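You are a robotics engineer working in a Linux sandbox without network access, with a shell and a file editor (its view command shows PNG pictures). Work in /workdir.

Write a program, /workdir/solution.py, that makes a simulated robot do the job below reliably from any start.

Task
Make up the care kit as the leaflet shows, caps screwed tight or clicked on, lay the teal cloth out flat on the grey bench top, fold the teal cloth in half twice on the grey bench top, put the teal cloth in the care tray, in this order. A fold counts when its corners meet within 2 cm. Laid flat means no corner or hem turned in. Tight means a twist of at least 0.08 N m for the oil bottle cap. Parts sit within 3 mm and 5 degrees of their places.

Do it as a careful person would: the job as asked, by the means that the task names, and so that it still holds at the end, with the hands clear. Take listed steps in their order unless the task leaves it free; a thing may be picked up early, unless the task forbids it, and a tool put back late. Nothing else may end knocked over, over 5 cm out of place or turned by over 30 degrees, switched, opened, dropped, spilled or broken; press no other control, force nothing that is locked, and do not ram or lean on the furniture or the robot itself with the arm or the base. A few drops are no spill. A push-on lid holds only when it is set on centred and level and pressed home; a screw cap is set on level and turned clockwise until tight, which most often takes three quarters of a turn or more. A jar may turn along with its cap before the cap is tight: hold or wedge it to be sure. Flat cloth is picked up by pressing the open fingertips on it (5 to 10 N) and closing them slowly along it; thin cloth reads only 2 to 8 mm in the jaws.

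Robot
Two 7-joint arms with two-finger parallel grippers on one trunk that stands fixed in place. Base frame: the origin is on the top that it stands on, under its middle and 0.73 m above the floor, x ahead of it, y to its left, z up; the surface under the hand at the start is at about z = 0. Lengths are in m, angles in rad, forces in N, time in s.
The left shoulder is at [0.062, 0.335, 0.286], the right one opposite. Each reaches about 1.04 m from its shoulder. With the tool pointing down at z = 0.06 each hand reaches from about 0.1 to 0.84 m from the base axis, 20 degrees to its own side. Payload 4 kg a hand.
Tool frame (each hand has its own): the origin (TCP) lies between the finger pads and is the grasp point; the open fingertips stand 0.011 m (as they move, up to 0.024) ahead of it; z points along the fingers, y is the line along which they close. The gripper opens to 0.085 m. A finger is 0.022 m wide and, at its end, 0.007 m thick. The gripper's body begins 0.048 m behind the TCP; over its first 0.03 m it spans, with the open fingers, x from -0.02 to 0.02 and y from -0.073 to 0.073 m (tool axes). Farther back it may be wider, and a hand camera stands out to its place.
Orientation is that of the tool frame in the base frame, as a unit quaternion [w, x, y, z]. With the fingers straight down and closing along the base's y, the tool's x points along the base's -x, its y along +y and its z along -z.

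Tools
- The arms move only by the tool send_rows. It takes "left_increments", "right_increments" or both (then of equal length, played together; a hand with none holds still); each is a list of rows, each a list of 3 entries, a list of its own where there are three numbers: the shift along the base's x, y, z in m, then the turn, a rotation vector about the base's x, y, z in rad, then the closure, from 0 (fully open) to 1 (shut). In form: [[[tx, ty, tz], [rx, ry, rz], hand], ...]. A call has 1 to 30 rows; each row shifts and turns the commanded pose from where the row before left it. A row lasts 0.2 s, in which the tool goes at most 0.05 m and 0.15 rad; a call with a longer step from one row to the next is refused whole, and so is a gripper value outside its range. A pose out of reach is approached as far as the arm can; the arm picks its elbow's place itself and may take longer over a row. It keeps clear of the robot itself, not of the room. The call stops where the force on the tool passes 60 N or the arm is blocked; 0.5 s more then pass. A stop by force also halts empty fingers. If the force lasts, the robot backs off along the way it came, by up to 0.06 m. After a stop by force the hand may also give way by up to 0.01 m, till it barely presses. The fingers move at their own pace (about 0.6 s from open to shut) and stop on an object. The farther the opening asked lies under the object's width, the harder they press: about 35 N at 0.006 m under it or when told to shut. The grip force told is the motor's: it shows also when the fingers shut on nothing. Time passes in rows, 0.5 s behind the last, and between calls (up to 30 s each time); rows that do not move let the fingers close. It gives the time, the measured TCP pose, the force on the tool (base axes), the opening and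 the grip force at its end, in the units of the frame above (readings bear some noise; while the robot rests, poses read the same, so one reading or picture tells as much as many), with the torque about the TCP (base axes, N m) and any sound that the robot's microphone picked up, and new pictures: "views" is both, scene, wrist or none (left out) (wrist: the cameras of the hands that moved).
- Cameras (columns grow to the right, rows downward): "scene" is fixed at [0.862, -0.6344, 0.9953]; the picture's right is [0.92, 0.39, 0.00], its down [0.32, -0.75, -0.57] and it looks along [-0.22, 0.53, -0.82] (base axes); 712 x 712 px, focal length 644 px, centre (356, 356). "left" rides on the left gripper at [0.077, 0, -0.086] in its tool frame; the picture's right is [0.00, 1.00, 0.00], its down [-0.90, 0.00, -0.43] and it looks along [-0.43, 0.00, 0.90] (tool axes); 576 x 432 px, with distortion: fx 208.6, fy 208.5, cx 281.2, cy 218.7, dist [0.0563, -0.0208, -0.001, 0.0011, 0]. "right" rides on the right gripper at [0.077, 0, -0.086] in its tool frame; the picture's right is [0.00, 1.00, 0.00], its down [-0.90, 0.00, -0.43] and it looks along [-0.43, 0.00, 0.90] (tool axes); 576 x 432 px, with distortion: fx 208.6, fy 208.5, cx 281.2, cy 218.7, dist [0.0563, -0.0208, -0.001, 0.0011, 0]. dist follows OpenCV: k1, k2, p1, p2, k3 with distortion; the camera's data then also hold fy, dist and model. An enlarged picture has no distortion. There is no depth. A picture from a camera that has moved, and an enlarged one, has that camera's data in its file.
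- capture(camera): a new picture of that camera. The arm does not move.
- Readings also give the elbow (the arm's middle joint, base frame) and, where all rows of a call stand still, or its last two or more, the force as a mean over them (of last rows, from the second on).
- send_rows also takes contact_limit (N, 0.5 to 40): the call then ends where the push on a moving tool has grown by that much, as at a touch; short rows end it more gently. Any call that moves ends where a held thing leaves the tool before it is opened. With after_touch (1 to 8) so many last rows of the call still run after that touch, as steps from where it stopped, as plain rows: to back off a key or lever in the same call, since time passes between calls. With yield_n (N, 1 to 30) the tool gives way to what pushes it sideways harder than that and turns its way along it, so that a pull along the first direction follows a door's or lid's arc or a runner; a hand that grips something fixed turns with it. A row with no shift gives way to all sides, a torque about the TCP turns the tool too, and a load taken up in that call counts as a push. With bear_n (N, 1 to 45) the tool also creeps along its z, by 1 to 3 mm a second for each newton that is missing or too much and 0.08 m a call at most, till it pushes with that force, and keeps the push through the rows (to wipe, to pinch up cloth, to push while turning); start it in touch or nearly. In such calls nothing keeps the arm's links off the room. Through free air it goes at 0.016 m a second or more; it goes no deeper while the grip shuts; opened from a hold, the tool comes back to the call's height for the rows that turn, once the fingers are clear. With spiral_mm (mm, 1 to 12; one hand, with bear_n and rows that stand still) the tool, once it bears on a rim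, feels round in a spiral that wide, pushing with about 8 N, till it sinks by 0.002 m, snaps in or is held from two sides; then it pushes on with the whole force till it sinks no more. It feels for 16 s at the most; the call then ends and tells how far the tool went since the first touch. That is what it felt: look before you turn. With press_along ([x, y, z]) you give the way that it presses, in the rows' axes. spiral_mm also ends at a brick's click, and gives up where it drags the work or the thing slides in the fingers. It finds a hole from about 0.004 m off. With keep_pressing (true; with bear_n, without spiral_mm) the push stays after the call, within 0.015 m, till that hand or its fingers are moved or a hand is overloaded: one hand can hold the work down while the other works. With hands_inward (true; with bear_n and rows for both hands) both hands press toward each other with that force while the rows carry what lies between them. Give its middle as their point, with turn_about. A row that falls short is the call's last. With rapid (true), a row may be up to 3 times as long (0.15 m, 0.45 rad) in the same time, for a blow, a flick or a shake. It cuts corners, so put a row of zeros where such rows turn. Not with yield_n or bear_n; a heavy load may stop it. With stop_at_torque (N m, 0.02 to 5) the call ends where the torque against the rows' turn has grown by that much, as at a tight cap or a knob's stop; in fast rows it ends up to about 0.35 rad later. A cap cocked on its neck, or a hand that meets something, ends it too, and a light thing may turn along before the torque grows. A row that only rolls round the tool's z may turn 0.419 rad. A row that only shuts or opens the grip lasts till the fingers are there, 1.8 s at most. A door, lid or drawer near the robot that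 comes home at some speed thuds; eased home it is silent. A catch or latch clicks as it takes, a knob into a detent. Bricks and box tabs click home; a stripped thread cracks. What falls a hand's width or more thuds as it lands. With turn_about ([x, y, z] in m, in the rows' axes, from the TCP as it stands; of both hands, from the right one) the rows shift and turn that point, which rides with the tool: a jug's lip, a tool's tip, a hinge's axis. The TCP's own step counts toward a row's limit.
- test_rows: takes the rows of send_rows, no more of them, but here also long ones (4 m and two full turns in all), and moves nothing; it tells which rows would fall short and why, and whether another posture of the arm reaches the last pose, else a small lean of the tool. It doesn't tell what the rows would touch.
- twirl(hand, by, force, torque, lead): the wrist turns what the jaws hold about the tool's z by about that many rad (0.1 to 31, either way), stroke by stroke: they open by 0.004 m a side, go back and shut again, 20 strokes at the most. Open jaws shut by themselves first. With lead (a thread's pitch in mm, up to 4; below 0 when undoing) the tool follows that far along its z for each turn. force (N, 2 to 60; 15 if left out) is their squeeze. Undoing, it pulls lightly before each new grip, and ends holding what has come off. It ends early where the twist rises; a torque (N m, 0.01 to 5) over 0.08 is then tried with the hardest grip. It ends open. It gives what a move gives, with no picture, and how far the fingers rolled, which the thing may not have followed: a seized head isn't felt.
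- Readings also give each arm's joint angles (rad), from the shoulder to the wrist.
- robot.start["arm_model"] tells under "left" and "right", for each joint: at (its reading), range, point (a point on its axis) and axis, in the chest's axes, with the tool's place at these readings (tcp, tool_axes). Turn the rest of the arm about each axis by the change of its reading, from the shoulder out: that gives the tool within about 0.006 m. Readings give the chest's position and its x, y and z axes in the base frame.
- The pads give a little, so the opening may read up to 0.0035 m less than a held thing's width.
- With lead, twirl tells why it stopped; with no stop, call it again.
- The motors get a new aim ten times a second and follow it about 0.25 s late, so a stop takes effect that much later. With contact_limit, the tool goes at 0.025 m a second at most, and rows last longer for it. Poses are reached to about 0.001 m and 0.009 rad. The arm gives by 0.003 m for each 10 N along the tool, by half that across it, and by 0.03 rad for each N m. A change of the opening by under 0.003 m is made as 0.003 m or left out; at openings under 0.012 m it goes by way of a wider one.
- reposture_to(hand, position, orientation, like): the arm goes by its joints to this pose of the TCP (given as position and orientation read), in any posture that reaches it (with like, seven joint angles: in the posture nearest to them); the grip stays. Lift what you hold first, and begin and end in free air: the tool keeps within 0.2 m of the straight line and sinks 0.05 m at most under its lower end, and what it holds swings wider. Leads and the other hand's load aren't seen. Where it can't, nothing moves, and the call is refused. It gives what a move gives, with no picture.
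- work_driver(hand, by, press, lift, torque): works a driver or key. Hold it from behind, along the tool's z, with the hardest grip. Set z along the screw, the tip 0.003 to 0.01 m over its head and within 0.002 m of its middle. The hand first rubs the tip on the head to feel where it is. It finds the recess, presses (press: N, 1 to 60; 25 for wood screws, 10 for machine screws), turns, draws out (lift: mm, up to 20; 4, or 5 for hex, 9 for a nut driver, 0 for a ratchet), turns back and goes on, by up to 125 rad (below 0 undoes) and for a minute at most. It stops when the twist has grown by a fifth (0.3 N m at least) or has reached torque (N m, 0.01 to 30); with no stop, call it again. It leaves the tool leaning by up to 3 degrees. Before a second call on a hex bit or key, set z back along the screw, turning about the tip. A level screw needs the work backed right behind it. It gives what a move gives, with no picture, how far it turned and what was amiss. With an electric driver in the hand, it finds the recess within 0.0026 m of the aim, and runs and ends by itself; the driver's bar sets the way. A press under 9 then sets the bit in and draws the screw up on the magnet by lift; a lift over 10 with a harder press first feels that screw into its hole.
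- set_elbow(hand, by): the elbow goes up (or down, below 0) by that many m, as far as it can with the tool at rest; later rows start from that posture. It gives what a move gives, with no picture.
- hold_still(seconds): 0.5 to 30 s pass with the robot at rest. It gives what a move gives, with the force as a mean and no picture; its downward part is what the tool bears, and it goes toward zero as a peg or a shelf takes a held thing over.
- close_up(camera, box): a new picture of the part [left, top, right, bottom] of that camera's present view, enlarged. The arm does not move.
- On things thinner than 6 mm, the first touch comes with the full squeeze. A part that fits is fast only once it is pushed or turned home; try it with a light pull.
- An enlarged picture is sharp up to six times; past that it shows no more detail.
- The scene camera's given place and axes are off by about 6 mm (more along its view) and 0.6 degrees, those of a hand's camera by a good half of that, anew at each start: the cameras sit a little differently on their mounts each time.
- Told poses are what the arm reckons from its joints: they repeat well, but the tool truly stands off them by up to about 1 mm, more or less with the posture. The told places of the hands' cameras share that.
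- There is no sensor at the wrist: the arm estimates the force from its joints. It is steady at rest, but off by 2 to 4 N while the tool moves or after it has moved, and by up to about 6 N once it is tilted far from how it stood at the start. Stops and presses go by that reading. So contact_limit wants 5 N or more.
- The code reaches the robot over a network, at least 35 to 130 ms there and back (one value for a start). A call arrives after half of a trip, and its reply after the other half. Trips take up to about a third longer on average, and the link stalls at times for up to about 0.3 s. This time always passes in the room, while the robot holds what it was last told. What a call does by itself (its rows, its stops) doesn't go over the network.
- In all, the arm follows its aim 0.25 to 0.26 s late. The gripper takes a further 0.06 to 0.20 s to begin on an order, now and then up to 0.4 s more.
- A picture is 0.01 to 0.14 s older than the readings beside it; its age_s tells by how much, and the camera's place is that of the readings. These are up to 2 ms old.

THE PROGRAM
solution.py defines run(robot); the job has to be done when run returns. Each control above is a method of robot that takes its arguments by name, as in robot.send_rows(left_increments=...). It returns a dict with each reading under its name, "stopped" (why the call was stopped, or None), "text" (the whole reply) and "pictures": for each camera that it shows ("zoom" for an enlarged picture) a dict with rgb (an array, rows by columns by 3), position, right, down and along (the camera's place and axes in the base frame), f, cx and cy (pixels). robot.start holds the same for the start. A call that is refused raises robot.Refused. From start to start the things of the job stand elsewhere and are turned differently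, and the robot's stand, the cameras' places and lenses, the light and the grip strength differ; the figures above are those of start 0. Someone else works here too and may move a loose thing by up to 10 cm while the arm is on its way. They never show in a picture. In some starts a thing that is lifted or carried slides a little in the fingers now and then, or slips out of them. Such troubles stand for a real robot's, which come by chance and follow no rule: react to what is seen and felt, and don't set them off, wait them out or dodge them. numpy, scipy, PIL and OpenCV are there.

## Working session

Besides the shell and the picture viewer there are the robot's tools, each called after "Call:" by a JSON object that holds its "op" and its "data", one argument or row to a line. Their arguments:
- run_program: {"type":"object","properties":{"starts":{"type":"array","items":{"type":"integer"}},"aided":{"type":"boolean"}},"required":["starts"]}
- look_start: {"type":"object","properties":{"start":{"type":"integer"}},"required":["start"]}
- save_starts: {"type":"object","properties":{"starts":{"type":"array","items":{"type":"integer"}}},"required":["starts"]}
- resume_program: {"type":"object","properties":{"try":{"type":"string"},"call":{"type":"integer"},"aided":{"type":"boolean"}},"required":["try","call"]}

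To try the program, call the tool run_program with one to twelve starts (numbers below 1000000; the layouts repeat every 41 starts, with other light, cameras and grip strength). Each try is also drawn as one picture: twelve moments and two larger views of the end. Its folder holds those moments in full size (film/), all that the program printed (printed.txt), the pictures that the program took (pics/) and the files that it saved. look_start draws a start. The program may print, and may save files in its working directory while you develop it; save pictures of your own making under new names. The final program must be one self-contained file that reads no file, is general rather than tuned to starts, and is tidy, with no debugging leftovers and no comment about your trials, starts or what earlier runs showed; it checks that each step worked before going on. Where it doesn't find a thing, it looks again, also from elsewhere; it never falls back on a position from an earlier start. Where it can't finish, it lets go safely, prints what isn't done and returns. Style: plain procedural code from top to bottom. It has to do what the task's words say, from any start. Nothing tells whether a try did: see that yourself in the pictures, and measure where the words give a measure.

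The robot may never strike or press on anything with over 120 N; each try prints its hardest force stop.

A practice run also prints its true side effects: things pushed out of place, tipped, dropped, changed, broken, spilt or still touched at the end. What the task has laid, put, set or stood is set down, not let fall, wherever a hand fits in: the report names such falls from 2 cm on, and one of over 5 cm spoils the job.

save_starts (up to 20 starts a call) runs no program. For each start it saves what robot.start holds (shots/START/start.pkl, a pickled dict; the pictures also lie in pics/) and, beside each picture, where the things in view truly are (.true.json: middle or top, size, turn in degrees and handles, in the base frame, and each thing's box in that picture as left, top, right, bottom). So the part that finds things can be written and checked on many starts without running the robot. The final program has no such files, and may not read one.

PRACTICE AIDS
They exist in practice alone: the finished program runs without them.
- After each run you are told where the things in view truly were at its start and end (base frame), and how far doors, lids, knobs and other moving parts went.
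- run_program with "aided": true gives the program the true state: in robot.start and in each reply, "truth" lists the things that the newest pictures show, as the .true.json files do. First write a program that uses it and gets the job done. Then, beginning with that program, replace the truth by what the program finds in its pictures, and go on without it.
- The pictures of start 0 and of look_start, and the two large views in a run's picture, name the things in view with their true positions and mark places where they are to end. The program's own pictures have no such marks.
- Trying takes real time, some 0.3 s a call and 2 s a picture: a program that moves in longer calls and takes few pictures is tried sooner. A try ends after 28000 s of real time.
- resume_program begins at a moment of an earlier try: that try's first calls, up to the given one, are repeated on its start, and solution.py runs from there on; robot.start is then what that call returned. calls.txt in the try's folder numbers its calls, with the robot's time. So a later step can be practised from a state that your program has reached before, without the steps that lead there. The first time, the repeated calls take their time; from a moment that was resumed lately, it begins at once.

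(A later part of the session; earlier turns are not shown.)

```bash
cd /workdir; cat src/a_core.py; cat src/z_dev.py
```

```text
import itertools

import numpy as np
import cv2
from scipy import ndimage
from scipy.optimize import least_squares
from scipy.spatial.transform import Rotation

HANDS = ("left", "right")
EX, EY, EZ = np.eye(3)
OPEN = 0.085
SIDE_OF = {"left": 1, "right": -1}
S = {}


class Failed(Exception):
    """A step could not be done."""


# ---------------------------------------------------------------- geometry

def vec(*a):
    return np.array(a, float)


def norm(v):
    return float(np.linalg.norm(v))


def unit(v):
    return np.asarray(v, float) / max(norm(v), 1e-12)


def rot(v):
    return cv2.Rodrigues(np.array(v, float))[0]


def rotvec(R):
    return Rotation.from_matrix(R).as_rotvec()


def wrap(a):
    return (a + np.pi) % (2 * np.pi) - np.pi


def heading(a):
    return vec(np.cos(a), np.sin(a), 0)


def bearing(v):
    return float(np.arctan2(v[1], v[0]))


def at(p, z):
    return vec(p[0], p[1], z)


def frame(z, y):
    """Axes (as columns) with the given z and with y as near to the given one as can be."""
    z = unit(z)
    x = unit(np.cross(y, z))
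    return np.column_stack([x, np.cross(z, x), z])


def down(yaw, lean=0.0):
    """Tool pointing down, its camera looking along the heading yaw; lean swings the fingers that way."""
    return frame(-EZ * np.cos(lean) + heading(yaw) * np.sin(lean), heading(yaw + np.pi / 2))


def yaw_of(R):
    return bearing(R[:, 1]) - np.pi / 2


# ---------------------------------------------------------------- motion

def note(reply):
    """Keeps the readings of a reply, and what was heard."""
    S["heard"] += " ".join(line for line in reply.get("text", "").split("\n") if line.startswith("heard"))
    for h in HANDS:
        if h + "_position" in reply:
            w, x, y, z = reply[h + "_orientation"]
            S[h].update(p=vec(*reply[h + "_position"]), R=Rotation.from_quat([x, y, z, w]).as_matrix(),
                        gap=reply[h + "_finger_gap"], force=vec(*reply[h + "_contact_force"]),
                        q=vec(*reply[h + "_joint angles"]))
    return reply


def resync(h):
    """Takes the measured pose as the commanded one."""
    S[h].update(aim=S[h]["p"].copy(), aim_R=S[h]["R"].copy())


def begin(robot):
    S.update(robot=robot, first=robot.start, left={}, right={}, scene={}, things={}, placed=[], held=None, heard="")
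    note(robot.start)
    for h in HANDS:
        S[h]["grip"] = closure(S[h]["gap"])
        resync(h)


def closure(gap):
    return float(np.clip(1 - gap / OPEN, 0, 1))


def reach_of_tips(gap):
    """How far the fingertips stand ahead of the TCP."""
    return 0.024 - 0.013 * (gap / OPEN) ** 2.6


def shoulder(h):
    return vec(0.06, 0.33 * SIDE_OF[h], 0.286)


def turn_between(h, p0, R0, roll, p1, R1):
    """Splits a turn into a swing of the tool's z and a roll round it that the last wrist joint allows."""
    axis = np.cross(R0[:, 2], R1[:, 2])
    swing = unit(axis) * np.arctan2(norm(axis), R0[:, 2] @ R1[:, 2])
    twist = float(rotvec((rot(swing) @ R0).T @ R1)[2])
    swept = wrap(bearing(p1 - 0.31 * R1[:, 2] - shoulder(h)) - bearing(p0 - 0.31 * R0[:, 2] - shoulder(h)))
    ends = [(roll + SIDE_OF[h] * (t + swept), t) for t in (twist, twist - 2 * np.pi, twist + 2 * np.pi)]
    end, twist = min(ends, key=lambda e: 20 * max(0, abs(e[0]) - 3.0) + abs(e[1]))
    return swing, twist, end


def roll_along(h, poses):
    """The largest angle of the last wrist joint, and all its turning, on a way through these poses."""
    p, R, roll = S[h]["aim"], S[h]["aim_R"], S[h]["q"][6]
    most, turns = 0.0, []
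    for p1, R1 in poses:
        _, twist, roll = turn_between(h, p, R, roll, p1, R1)
        p, R, most = p1, R1, max(most, abs(roll))
        turns.append(abs(twist))
    return most, turns


def arm_span(h, p, R):
    """From the shoulder to the wrist."""
    return norm(p - 0.31 * R[:, 2] - shoulder(h))


def leaned(h, p, R, axis=None):
    """The axes R, leaned no more than it takes to reach p with a bent elbow."""
    if axis is None:
        axis = unit(np.cross(p - shoulder(h), EZ))
    options = [rot(axis * a) @ R for a in sorted(np.radians(np.arange(-40, 41, 2)), key=abs)]
    return min(options, key=lambda option: max(arm_span(h, p, option), 0.69))


def rows_for(legs, coarse=False):
    """Poses for legs such as {"left": (position, axes, gap), "speed": m a second}; None keeps what is."""
    hands = [h for h in HANDS if any(h in leg for leg in legs)]
    state = {h: [S[h]["aim"], S[h]["aim_R"], S[h]["grip"], S[h]["q"][6]] for h in hands}
    poses = {h: [] for h in hands}
    for leg in legs:
        parts, n = {}, leg.get("rows", 1)
        for h in hands:
            p0, R0, g0, roll = state[h]
            p1, R1, gap = (tuple(leg.get(h, ())) + (None,) * 3)[:3]
            p1, R1 = (p0 if p1 is None else vec(*p1)), (R0 if R1 is None else R1)
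            g1 = g0 if gap is None else closure(gap)
            swing, twist, roll = turn_between(h, p0, R0, roll, p1, R1)
            n = max(n, norm(p1 - p0) / (0.2 * leg.get("speed", 0.24)), np.hypot(norm(swing), twist) / 0.147)
            parts[h], state[h] = (p0, p1, R0, swing, twist, g0, g1), [p1, R1, g1, roll]
        n = int(np.ceil(min(n / 6, 4) if coarse else n - 1e-6))
        for h, (p0, p1, R0, swing, twist, g0, g1) in parts.items():
            for t in np.arange(1, n + 1) / n:
                g = g0 + t * (g1 - g0) if leg.get("ease") else g1
                poses[h].append((p0 + t * (p1 - p0), rot(t * swing) @ R0 @ rot(EZ * t * twist), g))
    return poses


def increments(poses):
    rows = {}
    for h, path in poses.items():
        before = [(S[h]["aim"], S[h]["aim_R"], 0)] + path
        rows[h + "_increments"] = [[(p - p0).tolist(), rotvec(R @ R0.T).tolist(), float(np.clip(g, 0, 1))]
                                   for (p0, R0, _), (p, R, g) in zip(before, path)]
    return rows


def reachable(*legs):
    try:
        text = S["robot"].test_rows(**increments(rows_for(legs, coarse=True)))["text"]
    except S["robot"].Refused as refusal:
        text = "fall short " + str(refusal)
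    trace("test", text)
    return "fall short" not in text


def miss(h):
    """How far the hand is from its commanded pose, a turn counting as the way it makes 0.15 m off."""
    return max(norm(S[h]["p"] - S[h]["aim"]), 0.15 * norm(rotvec(S[h]["R"] @ S[h]["aim_R"].T)))


def move(*legs, **options):
    """Plays the legs one after the other; gives the last reply, with "done" if nothing stopped them."""
    poses = rows_for(legs)
    count = len(next(iter(poses.values())))
    for first in range(0, count, 30):
        part = {h: path[first:first + 30] for h, path in poses.items()}
        reply = note(S["robot"].send_rows(**increments(part), **options))
        for h, path in part.items():
            S[h].update(zip(("aim", "aim_R", "grip"), path[-1]))
        if not reply["stopped"] and "bear_n" not in options and max(map(miss, part)) > 0.003:
            reply = note(S["robot"].send_rows(**increments({h: path[-1:] for h, path in part.items()})))
        reply["done"] = not reply["stopped"] and ("bear_n" in options or max(map(miss, part)) < 0.014)
        trace("move", reply, poses)
        for h in part:
            if reply["stopped"] or "bear_n" in options or (miss(h) > 0.002 and norm(S[h]["force"]) < 8):
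                resync(h)
        if not reply["done"]:
            break
    return reply


def done(reply):
    return reply["done"]


def go(h, p=None, R=None, gap=None, speed=0.24, **options):
    return move({h: (p, R, gap), "speed": speed}, **options)


# ---------------------------------------------------------------- pictures

def view_of(camera, pic):
    """A picture with its camera's place, corrected by what is known of the mount."""
    v = dict(rgb=pic["rgb"], camera=camera, f=pic["f"], fy=pic.get("fy", pic["f"]), cx=pic["cx"], cy=pic["cy"],
             dist=pic.get("dist"), told_p=vec(*pic["position"]),
             told_R=Rotation.from_matrix(np.column_stack([pic["right"], pic["down"], pic["along"]])).as_matrix())
    if camera in HANDS:
        v.update(tcp=S[camera]["p"].copy(), tool=S[camera]["R"].copy(), gap=S[camera]["gap"])
    return mounted(v, S[camera].get("mount", np.zeros(6)))


def mounted(v, mount):
    return dict(v, p=v["told_p"] + v["told_R"] @ mount[:3], R=v["told_R"] @ rot(mount[3:]))


def project(v, points):
    q = (np.asarray(points, float) - v["p"]) @ v["R"]
    z = np.maximum(q[..., 2], 1e-3)
    x, y = q[..., 0] / z, q[..., 1] / z
    if v["dist"] is not None:
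        k1, k2, p1, p2, _ = v["dist"]
        r2 = np.minimum(x * x + y * y, 3.0)
        s = 1 + k1 * r2 + k2 * r2 * r2
        x, y = x * s + 2 * p1 * x * y + p2 * (r2 + 2 * x * x), y * s + p1 * (r2 + 2 * y * y) + 2 * p2 * x * y
    return np.stack([v["f"] * x + v["cx"] - 0.5, v["fy"] * y + v["cy"] - 0.5], -1)


def ray(v, pixel):
    return unit(v["R"] @ vec((pixel[0] + 0.5 - v["cx"]) / v["f"], (pixel[1] + 0.5 - v["cy"]) / v["fy"], 1))


def camera_now(camera):
    """The camera's whole view as it stands now, without a picture."""
    first = S["first"]
    v = view_of(camera, first["pictures"][camera])
    if camera in HANDS:
        w, x, y, z = first[camera + "_orientation"]
        turn = S[camera]["R"] @ Rotation.from_quat([x, y, z, w]).as_matrix().T
        v["told_p"] = S[camera]["p"] + turn @ (v["told_p"] - vec(*first[camera + "_position"]))
        v["told_R"] = turn @ v["told_R"]
    return mounted(v, np.zeros(6))


def snap(camera, centre, radius, height=None):
    """An enlarged picture of a ball round centre, or of a drum of that half height."""
    v = camera_now(camera)
    if height is None:
        across = frame(centre - v["p"], v["R"][:, 1])
        rim = [centre + radius * across @ heading(a) for a in np.arange(12) * np.pi / 6]
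    else:
        rim = [centre + radius * heading(a) + EZ * z for a in np.arange(12) * np.pi / 6 for z in (-height, height)]
    uv = project(v, rim)
    size = vec(v["rgb"].shape[1], v["rgb"].shape[0])
    low, high = np.clip(uv.min(0), 0, size), np.clip(uv.max(0), 0, size)
    half = np.minimum(np.maximum((high - low) / 2, size / 12), size / 2)
    middle = np.clip((low + high) / 2, half, size - half)
    box = [int(round(b)) for b in (*(middle - half), *(middle + half))]
    reply = note(S["robot"].close_up(camera=camera, box=box))
    v = view_of(camera, reply["pictures"]["zoom"])
    trace("snap", reply, v)
    return v


def hand_for_eye(h, eye, R):
    """Where the TCP has to be for the hand's camera to be at eye."""
    return vec(*eye) - R @ vec(0.077, 0, -0.086)


def plan_view(v, centre, half, z=0.0, pitch=0.001, image=None):
    """The picture redrawn on the level z: rows run along x, columns along y. Also gives what was in view."""
    n = int(round(2 * half / pitch))
    steps = (np.arange(n) + 0.5) * pitch - half
    x, y = np.meshgrid(centre[0] + steps, centre[1] + steps, indexing="ij")
    uv = project(v, np.stack([x, y, np.full_like(x, z)], -1)).astype(np.float32)
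    image = v["rgb"] if image is None else image
    seen = cv2.remap(np.ones(image.shape[:2], np.uint8), uv[..., 0], uv[..., 1], cv2.INTER_NEAREST) > 0
    return cv2.remap(image, uv[..., 0], uv[..., 1], cv2.INTER_LINEAR), seen

# ---- development helpers
import time, pickle, os
from PIL import Image
T0=time.time(); CNT=[0]; TRUTH={}
def fmt(x):
    if isinstance(x,np.ndarray): return str(np.round(x,4).tolist())
    if isinstance(x,(float,np.floating)): return str(round(float(x),4))
    if isinstance(x,(list,tuple)): return '('+' '.join(fmt(y) for y in x)+')'
    if isinstance(x,dict): return '{'+' '.join(str(k)+':'+fmt(y) for k,y in x.items())+'}'
    return str(x)
def log(*a):
    with open('log.txt','a') as f: f.write(' '.join(fmt(x) for x in a)+'\n')
def keep_truth(reply):
    for t in reply.get('truth') or []:
        TRUTH[t['name']+(' top' if 'top' in t and t['name']=='care tray' else '')]=t
def trace(kind,*a):
    if kind=='move':
        reply,poses=a; off={h:miss(h)>0.014 for h in poses}
        keep_truth(reply)
        extra=reply['text'].split('chest axes')[1].split('\n',1)[1:]
        log('  mv t=%.1f w=%d'%(reply['clock'],time.time()-T0),*[(h[0],len(poses[h]),S[h]['p'],'e',np.round(1000*(S[h]['p']-S[h]['aim']),1),'gap',S[h]['gap'],'F',S[h]['force'],'q7',S[h]['q'][6],'OFF' if off[h] else '') for h in poses],*[e[:400].replace('\n',' ') for e in extra if not e.startswith('stops so far') or reply['stopped']])
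    elif kind=='snap':
        reply,v=a
        keep_truth(reply)
        CNT[0]+=1; v['id']=CNT[0]
        ok,buf=cv2.imencode('.png',v['rgb'][...,::-1]); open('v%03d.png'%CNT[0],'wb').write(buf.tobytes())
        pickle.dump(dict({k:x for k,x in v.items() if k!='rgb'},truth=dict(TRUTH)),open('v%03d.pkl'%CNT[0],'wb'))
        log('  snap',CNT[0],v['camera'])
    elif kind=='test':
        if 'every row' not in a[0]: log('  test',a[0][:330].replace('\n',' '))
    elif kind=='found':
        n=a[0]; t=TRUTH.get(TN[n])
        if n not in S['things']: log('NOTFOUND',*a)
        else:
            c,R=S['things'][n]
            log('found',n,a[1],middle_of(n,c,R),'tilt %.1f yaw %.0f'%(np.degrees(np.arccos(min(1,R[2,2]))),np.degrees(bearing(R[:,0]))),*(('err',np.round(1000*(middle_of(n,c,R)-t['centre']),1),t['tilt'],t['yaw']) if t else ()))
    elif kind=='survey':
        log('SURVEY t=%d'%(time.time()-T0),[(n,np.round(np.array(off_seat(n))*(1000,1000,57),1)) for n in S['placed'][-1:] if n in S['things']])
    elif kind=='img':
        Image.fromarray(a[1]).save('d%03d_%s.png'%(CNT[0],a[0]))
    else: log(kind,*a)
IDS={(0.4754, 0.432, 0.3127): 0, (0.3919, 0.5143, 0.3505): 1, (0.4647, 0.5045, 0.2773): 2, (0.3949, 0.3744, 0.3131): 3, (0.4372, 0.4503, 0.3449): 4, (0.4168, 0.3496, 0.292): 5, (0.4627, 0.4927, 0.2627): 6, (0.4794, 0.5658, 0.2987): 7, (0.442, 0.4768, 0.2466): 8, (0.4069, 0.477, 0.3294): 9, (0.4994, 0.4907, 0.326): 10, (0.4241, 0.5352, 0.335): 11, (0.4317, 0.4536, 0.2793): 12, (0.516, 0.4579, 0.2992): 13, (0.4185, 0.4665, 0.3023): 14, (0.4406, 0.4909, 0.2819): 15, (0.4945, 0.5117, 0.2654): 16, (0.4664, 0.5258, 0.2838): 17, (0.2601, 0.7613, 0.2477): 18, (0.4245, 0.4613, 0.2662): 19, (0.4976, 0.4952, 0.251): 20, (0.4447, 0.4432, 0.2562): 21, (0.3929, 0.427, 0.3225):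 22, (0.4583, 0.5027, 0.334): 23, (0.4159, 0.4688, 0.2643): 24, (0.4575, 0.5974, 0.2679): 25, (0.4112, 0.4731, 0.278): 26, (0.3949, 0.4362, 0.3239): 27, (0.4059, 0.4524, 0.288): 28, (0.3978, 0.3708, 0.3398): 29}
def start_id(): return IDS.get(tuple(S["robot"].start["left_position"]),-1)

def dev_begin(robot):
    if 'left_position' not in robot.start or 'right_position' not in robot.start: robot.start.update(robot.hold_still(seconds=0.5))
    begin(robot); keep_truth(robot.start); S['sid']=start_id()
    if not all(c in (robot.start.get('pictures') or {}) for c in ('left','right','scene')):
        pics={}
        for c in ('left','right','scene'):
            r=note(robot.capture(camera=c)); pics[c]=r['pictures'][c]; keep_truth(r)
        S['first']=dict(note(robot.hold_still(seconds=0.5)),pictures=pics)
    for h in HANDS:
        if S[h]['gap']<0.012: S[h]['grip']=1.0
def show(P,marks=(),text=''):
    v=S['dbg']; centre=WORK; half=0.4
    img,_=plan_view(v,centre,half,0.003); img=np.clip(img*(130/max(np.median(img[img>0]),1)),0,255).astype(np.uint8)
    def px(k): q=((vec(*k[:2])-centre[:2]+half)*1000).astype(int); return int(q[1]),int(q[0])
    t=TRUTH.get('teal cloth'); text='%d %s A%.2f'%(S['sid'],text,spread(P))
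    if t:
        for i,k in enumerate(t['own_corners']):
            cv2.circle(img,px(k),5,(255,0,0),2); cv2.putText(img,'%d'%i,(px(k)[0]+5,px(k)[1]),0,0.9,(255,255,0),2)
        log('TRUTH',text,t['own_corners'],t['lies_open'],t['top_z']); text+=' o%.2f'%(t['lies_open'])
    for m in marks: cv2.circle(img,px(m),9,(255,255,255),3)
    img=np.ascontiguousarray(img[190:620,180:660]); cv2.putText(img,text,(3,425),0,1.0,(255,255,255),2)
    trace('img','plan',img)
def drawn(v,name,c,R):
    img=v['rgb'].copy(); P,n=edges_of(name)(c,R,v)
    for u in project(v,c+P@R.T):
        if in_picture(v,u): img[int(round(u[1])),int(round(u[0]))]=(0,255,0)
    return img
TN={OIL:'worktop oil bottle',SOAP:'wood soap bottle',TIN:'beeswax tin',OIL_CAP:'oil bottle cap',SOAP_CAP:'soap bottle cap',LID:'beeswax tin lid'}
```

```bash
cd /workdir; cat src/b_sight.py src/b_things.py
```

```text
# ---------------------------------------------------------------- fitting shapes to pictures

def rings(*levels, square=0.0):
    """The corners of a convex piece, from (height, radius) pairs in mm; square pushes each quarter outward."""
    a = (np.arange(48) + 0.5) * np.pi / 24
    x, y = np.cos(a), np.sin(a)
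    return np.vstack([np.column_stack([r * x + square * np.sign(x), r * y + square * np.sign(y), z + 0 * a])
                      for z, r in levels]) / 1000


def along_loop(points, way, step):
    """Points at even steps round a closed loop, measured along its image "way"; gives their segments too."""
    run = np.r_[0, np.cumsum(np.linalg.norm(np.roll(way, -1, 0) - way, axis=1))]
    place = np.interp(np.arange(step / 2, run[-1], step), run, np.arange(len(run)))
    k = place.astype(int) % len(points)
    return points[k] + (place % 1)[:, None] * (np.roll(points, -1, 0) - points)[k], k


def hull_in(v, points):
    """The outline of a convex piece in a picture: its corners' numbers, their pixels and the outward normals."""
    uv = project(v, points)
    order = cv2.convexHull(uv.astype(np.float32), returnPoints=False)[:, 0]
    sides = np.roll(uv[order], -1, 0) - uv[order]
    return order, uv[order], sides[:, ::-1] * (1, -1) / (np.linalg.norm(sides, axis=1)[:, None] + 1e-9)


def covered(pixels, hull, margin):
    _, uv, normals = hull
    return (pixels @ normals.T - (uv * normals).sum(1)).max(1) < margin


def silhouette(pieces, c, R, v):
    """Points of a thing's outline in its own frame, with the outward normals in the picture."""
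    hulls = [hull_in(v, c + piece @ R.T) for piece in pieces]
    step = max(2.0, 0.0015 * v["f"] / norm(c - v["p"]))
    points, normals = [], []
    for piece, hull in zip(pieces, hulls):
        P, k = along_loop(piece[hull[0]], hull[1], step)
        keep = np.ones(len(P), bool)
        for other in hulls:
            if other is not hull and np.ptp(piece[:, 2]) > 0:
                keep &= ~covered(project(v, c + P @ R.T), other, 0.2)
        points.append(P[keep])
        normals.append(hull[2][k][keep])
    return np.vstack(points), np.vstack(normals)


def sample(image, uv):
    return cv2.remap(image, uv.astype(np.float32), None, cv2.INTER_LINEAR, borderMode=cv2.BORDER_REPLICATE)


def in_picture(v, uv, margin=3):
    return ((uv > margin) & (uv < vec(*v["rgb"].shape[1::-1]) - margin - 1)).all(-1)


def smooth(v):
    if "smooth" not in v:
        v["smooth"] = cv2.GaussianBlur(v["rgb"].astype(np.float32), (0, 0), 0.7)
    return v["smooth"]


def nearest_edges(image, uv, normals, reach):
    """Looks across each pixel for a strong edge nearby; gives the way to it and how clear it is, from 0 to 1."""
    step = max(0.5, reach / 16)
    offsets = np.arange(-int(reach / step) - 3, int(reach / step) + 4) * step
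    line = sample(image, uv[:, None] + offsets[:, None] * normals[:, None])
    if line.ndim == 2:
        change = np.maximum(line[:, :-4] - line[:, 4:], 0)
    else:
        jump = line[:, :-4] - line[:, 4:]
        change = np.linalg.norm(jump - 0.5 * jump.mean(2, keepdims=True), axis=2)
    before, here, after = change[:, :-2], change[:, 1:-1], change[:, 2:]
    merit = np.sqrt(here) * ((here >= before) & (here >= after)) * (1 - 0.6 * (offsets[3:-3] / reach) ** 2)
    k = (np.arange(len(uv)), merit.argmax(1))
    shift = 0.5 * (before - after)[k] / np.minimum((before - 2 * here + after)[k], -1e-6)
    return offsets[3:-3][k[1]] + step * np.clip(shift, -1, 1), np.clip((here[k] - 3) / 12, 0, 1) * (merit[k] > 0)


def fit(edges, c, R, views, reaches, loose, image=smooth, mount=None):
    """Moves a thing from the pose c, R till its edges lie on those of the pictures.

    reaches: how far to look in each round. loose: how far the pose may stray, along and about its own axes.
    With mount, the camera's place on the hand is fitted too. Gives the pose, the share of the edges seen, the mount.
    """
    spans = np.r_[loose, [] if mount is None else [0.004] * 3 + [0.007] * 3]
    x = np.r_[np.zeros(6), [] if mount is None else mount] / spans

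    def state(x):
        x = x * spans
        return c + R @ x[:3], R @ rot(x[3:6]), views if mount is None else [mounted(v, x[6:]) for v in views]

    def gaps(x):
        c1, R1, posed = state(x)
        return np.concatenate([((project(posed[k], c1 + P @ R1.T) - goal) * normals).sum(1)
                               for k, P, normals, goal, _, _ in matches])

    for reach in reaches:
        c1, R1, posed = state(x)
        matches = []
        for k, v in enumerate(posed):
            P, normals = edges(c1, R1, v)
            uv = project(v, c1 + P @ R1.T)
            keep = in_picture(v, uv) & ((c1 + P @ R1.T - v["p"]) @ v["R"][:, 2] > 0.03)
            if keep.sum() > 5:
                pixels = max(2.0, reach * v["f"] / ((c1 - v["p"]) @ v["R"][:, 2]))
                way, clear = nearest_edges(image(views[k]), uv[keep], normals[keep], pixels)
                matches.append((k, P[keep], normals[keep], uv[keep] + way[:, None] * normals[keep], clear, pixels / 4 + 0 * way))
        if not matches:
            return c, R, 0.0, mount
        clear, scale = (np.concatenate([m[i] for m in matches]) for i in (4, 5))
        r = gaps(x)
        J = np.column_stack([(gaps(x + 1e-3 * e) - r) / 1e-3 for e in np.eye(len(x))])
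        change = 0 * x
        for _ in range(5):
            w = 0.2 * clear / scale ** 2 / (1 + ((r + J @ change) / scale) ** 2)
            change = -np.linalg.solve(J.T * w @ J + np.eye(len(x)), J.T @ (w * r) + x)
        x = x + change
    seen = float(np.mean(clear * (abs(gaps(x)) < 1.5 * scale)))
    return state(x)[:2] + (seen, None if mount is None else (x * spans)[6:])


# ---------------------------------------------------------------- the things and where they are

OIL, SOAP, TIN, OIL_CAP, SOAP_CAP, LID = NAMES = (
    "oil bottle", "soap bottle", "tin", "oil bottle cap", "soap bottle cap", "tin lid")
PIECES = {
    OIL: [rings((0, 0.1), (1.2, 2.8), (4, 4), (81, 4), (83.7, 2.8), (84.9, 0.1), square=16.9),
          rings((84.9, 17.7), (93.2, 10.7)), rings((93.2, 10.7), (105.2, 10.7))],
    SOAP: [rings((0, 17), (1, 18), (72.4, 18), (79.3, 16.1)), rings((79.3, 8), (88.4, 8), (92.4, 4.1))],
    TIN: [rings((0, 26.4), (0.7, 27.1), (26.3, 27.1), (27, 26.4)), rings((40.2, 24))],
    OIL_CAP: [rings((0, 14.35), (16.1, 14.35), (16.7, 13.8))],
    SOAP_CAP: [rings((0, 13), (18.1, 13), (18.8, 12.3))],
    LID: [rings((0, 27.2), (12.8, 27.2), (13.4, 26.7))]}
HEIGHT = {name: pieces[-1][:, 2].max() for name, pieces in PIECES.items()}
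RADIUS = {name: pieces[0][:, 0].max() for name, pieces in PIECES.items()}
POCKET = {OIL: vec(-0.06416, 0.09705, 0.006), SOAP: vec(-0.00506, 0.09705, 0.006), TIN: vec(0.05798, 0.09705, 0.006)}
CLOSES = {OIL_CAP: OIL, SOAP_CAP: SOAP, LID: TIN}
LABEL = {OIL: (0.04, 0.55, -1, 0.25), SOAP: (0.063, 1.3, -1, -0.22), TIN: (0.018, 1.17, 1, 0.6)}
SUNK = {OIL_CAP: 0.013, SOAP_CAP: 0.013, LID: 0.0105}
RIM = 0.0244
GOODS = vec(0.55, 0.42, 0)


def tray_lines():
    """Points on the tray's upper edges: place, direction, the way that the face under it looks, that face's height."""
    lines = []
    straight = [((-97, -135), (97, -135), 30, 30), ((91, -129.4), (-91, -129.4), 30, 24),
                ((97, 135), (-97, 135), 24.4, 24), ((-91, 59.2), (91, 59.2), 24.4, 18),
                ((98.9, -133), (98.9, 56), 30, 30), ((93.3, 56), (93.3, -127), 30, 24),
                ((-98.9, 56), (-98.9, -133), 30, 30), ((-93.3, -127), (-93.3, 56), 30, 24),
                ((98.9, 63), (98.9, 133), 24.4, 24), ((-98.9, 133), (-98.9, 63), 24.4, 24)]
    for name, radius, count in ((OIL, 30.68, 4), (SOAP, 18.7, 40), (TIN, 27.7, 60)):
        corners = [1000 * POCKET[name] + radius * heading(-(k + 0.5) * 2 * np.pi / count) for k in range(count + 1)]
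        straight += [(a, b, 24.4, 18) for a, b in zip(corners, corners[1:])]
    for a, b, z, depth in straight:
        a, b = at(a, z) / 1000, at(b, z) / 1000
        n = round(norm(b - a) / 0.003)
        lines += [np.r_[a + (b - a) * (k + 0.5) / n, unit(b - a), np.cross(unit(b - a), EZ), depth / 1000] for k in range(n)]
    return np.array(lines)


def block(xs, ys, zs):
    return np.array([(x, y, z) for x in xs for y in ys for z in zs]) / 1000


TRAY_LINES = tray_lines()
TRAY_PIECES = [block((-99, 99), (-135, 59), (0, 30)), block((-99, 99), (59, 135), (0, 24.4))]


def unhidden(points, v, things):
    """Which points lie clear of these things' outlines in the picture."""
    keep, uv = np.ones(len(points), bool), project(v, points)
    for name, (c, R) in things.items():
        if (c - v["p"]) @ v["R"][:, 2] > 0.02:
            keep &= ~covered(uv, hull_in(v, c + np.vstack(PIECES[name]) @ R.T), 3)
    return keep


def tray_edges(c, R, v):
    P = c + TRAY_LINES[:, :3] @ R.T
    uv = project(v, P)
    way = project(v, P + 0.001 * TRAY_LINES[:, 3:6] @ R.T) - uv
    normals = way[:, ::-1] * (1, -1) / (np.linalg.norm(way, axis=1)[:, None] + 1e-9)
    face_shows = ((v["p"] - P) * (TRAY_LINES[:, 6:9] @ R.T)).sum(1) > 0
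    face_width = abs(((project(v, P - TRAY_LINES[:, 9:] * EZ) - uv) * normals).sum(1))
    keep = (~face_shows | (face_width > 5)) & unhidden(P, v, S["things"])
    return TRAY_LINES[keep, :3], normals[keep]


def edges_of(name, above=-1.0):
    """A part's outline, less what lies under the height above or behind a nearer part.

    Of the tin it is that of the wax, and of the lid, once it is up by the wax, that of its top.
    """
    def edges(c, R, v):
        pieces = [rings((13.2, 26.9))] if name == LID and c[2] > 0.028 else PIECES[name][name == TIN:]
        P, normals = silhouette(pieces, c, R, v)
        world = c + P @ R.T
        far = norm(middle_of(name, c, R) - v["p"])
        nearer = {n: pose for n, pose in S["things"].items() if n != name and norm(middle_of(n, *pose) - v["p"]) < far}
        keep = (world[:, 2] > above) & unhidden(world, v, nearer)
        return P[keep], normals[keep]
    return edges


def middle_of(name, c, R):
    return c + R[:, 2] * HEIGHT[name] / 2


def set_white(views):
    """Takes the commonest colour on the bench as this camera's grey."""
    plans = [plan_view(v, vec(0.55, v["p"][1], 0), 0.17, pitch=0.004, image=smooth(v) + 2) for v in views]
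    colours = np.vstack([flat[seen] for flat, seen in plans])
    warmth = np.log(colours[:, 0] / colours[:, 2])
    counts, bounds = np.histogram(warmth, 200, (-1, 1))
    common = bounds[np.argmax(ndimage.gaussian_filter1d(counts * 1.0, 1.5))] + 0.005
    S[views[0]["camera"]]["white"] = np.median(colours[abs(warmth - common) < 0.04], 0)


def tinted(v, name):
    """Where the picture shows the colour of a thing."""
    if "tints" not in v:
        r, light, b = np.moveaxis(np.log((smooth(v) + 2) / S[v["camera"]]["white"]), -1, 0)
        red, blue = r - light, b - light
        around = cv2.medianBlur(np.ascontiguousarray(v["rgb"][..., 1]), int(0.1 * min(v["f"], 1200)) * 2 + 1)
        amber = red > np.minimum(0.11 - 0.55 * np.minimum(blue, 0), 0.44)
        yellow = (blue < -0.1 - 1.7 * red) & (blue < -0.35) & (red > 0.03) & (red < 0.32)
        gold = yellow & (blue < -0.9 + 0.5 * np.maximum(light - 0.4, 0))
        v["tints"] = {
            OIL: amber, TIN: yellow & ~gold & (light > 0), LID: yellow,
            SOAP: (abs(red) < 0.06) & (abs(blue + 0.02) < 0.07) & (smooth(v)[..., 1] > 1.17 * around) & (light > 0.12),
            OIL_CAP: (red < -0.17) & (blue < -0.13) & (blue < 0.35 * red), SOAP_CAP: (blue > 0.3) & (red < -0.15),
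            "tray": (red > 0.1) & (blue < -0.15) & ~amber & ~yellow,
            "board": (red < -0.09) & (red > -0.27) & (blue > 0.08) & (blue < 0.26),
            "cloth": (red < -0.24) & (abs(blue) < 0.26) & (blue > 0.35 * red) & (blue < -0.4 * red) & (light > -2.3)}
    return v["tints"][name].astype(np.float32)


def rectangle(views, name, z):
    """The middle of the largest patch of a colour at the height z, and the heading of its long sides."""
    plans = [plan_view(v, vec(0.55, 0.35, 0), 0.42, z, 0.002, tinted(v, name)) for v in views]
    share = sum(flat for flat, _ in plans) / np.maximum(sum(seen * 1.0 for _, seen in plans), 1)
    mask = cv2.morphologyEx((share > 0.55).astype(np.uint8), cv2.MORPH_OPEN, np.ones((3, 3), np.uint8))
    mask[:100], mask[310:] = 0, 0
    mask = cv2.morphologyEx(mask, cv2.MORPH_CLOSE, np.ones((9, 9), np.uint8))
    contours, _ = cv2.findContours(mask, cv2.RETR_EXTERNAL, cv2.CHAIN_APPROX_NONE)
    if not contours:
        return None
    middle, (a, b), angle = cv2.minAreaRect(np.ascontiguousarray(max(contours, key=cv2.contourArea)[..., ::-1]))
    return vec(0.131, -0.069, 0) + 0.002 * at(middle, 0), np.radians(angle + 90 * (b > a))


def fit_tray(c, R, views, mount=None):
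    return fit(tray_edges, c, R, views, (0.004, 0.003, 0.002, 0.002, 0.001, 0.0005), (0.02, 0.02, 0.001, 1e-4, 1e-4, 0.1), mount=mount)


def keep_tray(c, R, seen, mount, camera="left"):
    """Takes a fit of the tray as its place if enough of its edges were seen."""
    trace("TRAY", c, bearing(R[:, 0]), seen, mount)
    if seen > 0.5:
        S["tray"] = c, rot(EZ * bearing(R[:, 0]))
        S["things"].update({name: seat_of(name) for name in S["placed"]})
        if mount is not None:
            S[camera]["mount"] = mount
    return seen > 0.5


def find_tray(views, mount=None):
    """Fits the tray's outline to its colour, then its edges; with mount, the camera's place on the hand too."""
    rough = rectangle(views, "tray", 0.025)
    if rough is None:
        return False
    tries = []
    for k in range(4):
        c, R, _, moved = fit(lambda c, R, v: silhouette(TRAY_PIECES, c, R, v), rough[0], rot(EZ * (rough[1] + k * np.pi / 2)), views,
                             (0.02, 0.012, 0.006, 0.004), (0.02, 0.02, 0.001, 1e-4, 1e-4, 0.1), lambda v: 30 * tinted(v, "tray"), mount)
        tries.append(fit_tray(at(c, 0), R, views, moved))
    return keep_tray(*max(tries, key=lambda t: t[2]))


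def seat_of(name):
    """The pose of a part in its place."""
    c, R = S["tray"]
    base = CLOSES.get(name, name)
    return c + R @ POCKET[base] + EZ * (HEIGHT[base] - SUNK[name] if name in CLOSES else 0), R


def likely_places(views, name, count):
    """The places where the views agree best on a patch of the part's colour."""
    middle = min(0.38, np.mean([v["p"][1] for v in views]))
    points = np.stack(np.meshgrid(np.arange(0.345, 0.765, 0.005), np.arange(-0.38, 0.38, 0.005) + middle,
                                  np.arange(0.01, 0.125, 0.008), indexing="ij"), -1).reshape(-1, 3)
    votes, voters = np.zeros(len(points)), np.zeros(len(points))
    for v in views:
        mask = tinted(v, name)
        for other, (c, R) in S["things"].items():
            if other != name:
                cv2.fillConvexPoly(mask, hull_in(v, c + np.vstack(PIECES[other]) @ R.T)[1].round().astype(np.int32), 0)
        size = 0.5 * RADIUS[name] * v["f"] / (v["p"][2] - 0.03)
        uv = project(v, points)
        inside = in_picture(v, uv) & ((points - v["p"]) @ v["R"][:, 2] > 0.05)
        column, row = uv[inside].round().astype(int).T
        votes[inside] += np.sqrt(np.maximum(cv2.GaussianBlur(mask, (0, 0), size), 0))[row, column]
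        voters += inside
    votes, places = votes / np.maximum(voters, len(views) - 0.5), []
    while len(places) < count and votes.max() > 0.3:
        places.append(points[votes.argmax()])
        votes[np.linalg.norm((points - places[-1]) * (1, 1, 0.4), axis=1) < 0.035] = 0
    return places


def yellowness(v):
    return 60 * (smooth(v) / S[v["camera"]]["white"]) @ vec(1, 0, -1).astype(np.float32)


def colour_fit(name, c, R, views):
    """How much more of the part's colour lies just inside its outline than just outside."""
    gains = []
    for v in views:
        P, normals = edges_of(name)(c, R, v)
        uv = project(v, c + P @ R.T)
        keep = in_picture(v, uv)
        if keep.sum() > 5:
            across = np.array([-0.002, 0.002])[:, None] * v["f"] / norm(c - v["p"])
            gains.append(sample(tinted(v, name), uv[keep, None] + across * normals[keep, None]) @ (1, -1))
    return float(np.concatenate(gains).mean()) if gains else 0.0


def fit_part(name, c, R, views, reaches, loose=(0.01, 0.01, 0.01, 0.3, 0.3, 0.4), above=-1.0):
    """Gives the fitted pose and its merit: over 1 for a clear fit, under 0.6 for a false one."""
    loose = [*loose[:5], loose[5] if name == OIL else 1e-4]
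    c, R, seen, _ = fit(edges_of(name, above), c, R, views, reaches, loose, yellowness if name == TIN else smooth)
    return c, R, seen + 0.5 * colour_fit(name, c, R, views)


def in_compartment(p):
    q = (p - S["tray"][0]) @ S["tray"][1]
    return abs(q[0]) < 0.093 and -0.129 < q[1] < 0.059


def settled(name, c, R, views):
    """A part that stands all but upright on the bench, the board or the tray's floor stands just so."""
    floor = S["tray"][0][2] + (0.006 if in_compartment(c) else 0.008 * (c[2] > 0.004))
    if R[2, 2] < np.cos(0.085) or abs(c[2] - floor) > 0.002:
        return c, R
    c = at(middle_of(name, c, R), floor)
    return fit_part(name, c, frame(EZ, R[:, 1]), views, (0.002, 0.001, 0.001), (0.01, 0.01, 1e-4, 1e-3, 1e-3, 0.4))[:2]


def colours_on(name, points, normals, v):
    """The logarithms of the colours at points of a part's surface, and how squarely each is seen."""
    facing = ((v["p"] - points) * normals).sum(1) / np.linalg.norm(v["p"] - points, axis=1)
    uv = project(v, points)
    others = {n: pose for n, pose in S["things"].items() if n != name and norm(middle_of(n, *pose) - v["p"]) < norm(points[0] - v["p"])}
    colours = np.log((sample(smooth(v), uv[None])[0] + 2) / S[v["camera"]]["white"])
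    return colours, np.maximum(facing - 0.05, 0) * in_picture(v, uv) * unhidden(points, v, others)


def right_way_round(name, c, R, views):
    """Turns a part's own frame so that a label faces along its -y and a cap's dark, open end along its -z."""
    turns = np.arange(120) * np.pi / 60
    around = np.array([heading(a) for a in turns])
    if name in CLOSES:
        evidence = 0.0
        for v in views:
            for end in (1, -1):
                face = middle_of(name, c, R) + end * R[:, 2] * HEIGHT[name] / 2
                ring, weight = colours_on(name, face + 0.85 * RADIUS[name] * around @ R.T, end * R[:, 2], v)
                core, _ = colours_on(name, face + 0.3 * RADIUS[name] * around @ R.T, end * R[:, 2], v)
                evidence += end * weight.mean() * (np.median(ring.max(1)) - np.median(core.max(1)) - 0.2)
        trace("MOUTH", name, evidence)
        return (c + R[:, 2] * HEIGHT[name], R * (1, -1, -1)) if evidence > 0.02 else (c, R)
    height, half, sign, warmth = LABEL[name]
    normals = around.round() * (abs(around) > 0.71) if name == OIL else around
    surface = RADIUS[name] * around / (abs(around).max(1)[:, None] if name == OIL else 1) + height * EZ
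    votes = np.zeros(len(turns))
    for v in views:
        rounds = [colours_on(name, c + (surface + z * EZ) @ R.T, normals @ R.T, v) for z in np.arange(-3, 4) * 0.002]
        votes += rounds[3][1] * np.clip(np.max([sign * (colours @ (1, 0, -1) - warmth) for colours, _ in rounds], 0) / 0.12, -1, 1)
    choices = turns[::30] if name == OIL else turns
    apart = abs(wrap(turns - choices[:, None]))
    label = choices[np.argmax(((apart < half) | (name == OIL) & (apart > np.pi - half)) @ votes)]
    return c, R @ rot(EZ * (label + np.pi / 2))


def search_for(name, views):
    """Tries the part standing, leaning and lying at the places of its colour; gives the best fit."""
    tilts = (0.8, np.pi / 2) if name in (OIL, SOAP) else (np.pi / 2,)
    stances = [rot(EZ * yaw) for yaw in (0, 0.5, 1)] + [rot(EZ * a) @ rot(EY * tilt) for tilt in tilts for a in np.arange(12) * np.pi / 6]
    shows = HEIGHT[name] * {OIL: 0.5, SOAP: 0.6, TIN: 1.0}.get(name, 0.7)
    best = (None, None, 0.0)
    for place in likely_places(views, name, 3):
        tries = []
        for R in stances:
            c = place - shows * R[:, 2]
            c = c - EZ * ((c + PIECES[name][0] @ R.T)[:, 2].min() - 0.004) * (place[2] < shows + 0.04)
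            if name != SOAP:
                c, R, _, _ = fit(edges_of(name), c, R, views, (0.016, 0.01, 0.006),
                                 [0.015] * 3 + [0.05, 0.05, 0.4 if name == OIL else 1e-4], lambda v: 30 * tinted(v, name))
            tries.append(fit_part(name, c, R, views, (0.012, 0.008, 0.005, 0.003) if name == SOAP else (0.003,)))
        for c, R, _ in sorted(tries, key=lambda t: -t[2])[:4]:
            for slide in (0, -0.012, 0.012, -0.024, 0.024) if name in (OIL, SOAP) else (0,):
                found = fit_part(name, c + slide * R[:, 2], R, views, (0.006, 0.004, 0.003, 0.002, 0.001))
                best = max(best, found, key=lambda t: t[2])
        if best[2] > 0.95:
            break
    return best


def find_part(name, views):
    """Looks for a part where it was last, and else all over the pictures."""
    best = (None, None, 0.0)
    if name in S["things"]:
        c, R = S["things"].pop(name)
        best = fit_part(name, c, R, views, (0.004, 0.003, 0.002, 0.001), above=(RIM + 0.002) * (name in S["placed"]))
    if best[2] < 0.95:
        best = max(best, search_for(name, views), key=lambda t: t[2])
    if best[2] > 0.6:
        c, R = best[:2]
        if name not in S["placed"]:
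            c, R = right_way_round(name, *fit_part(name, c, R, views, (0.002, 0.001, 0.001))[:2], views)
            c, R = settled(name, c, R, views)
        S["things"][name] = c, R
    trace("found", name, best[2])
```

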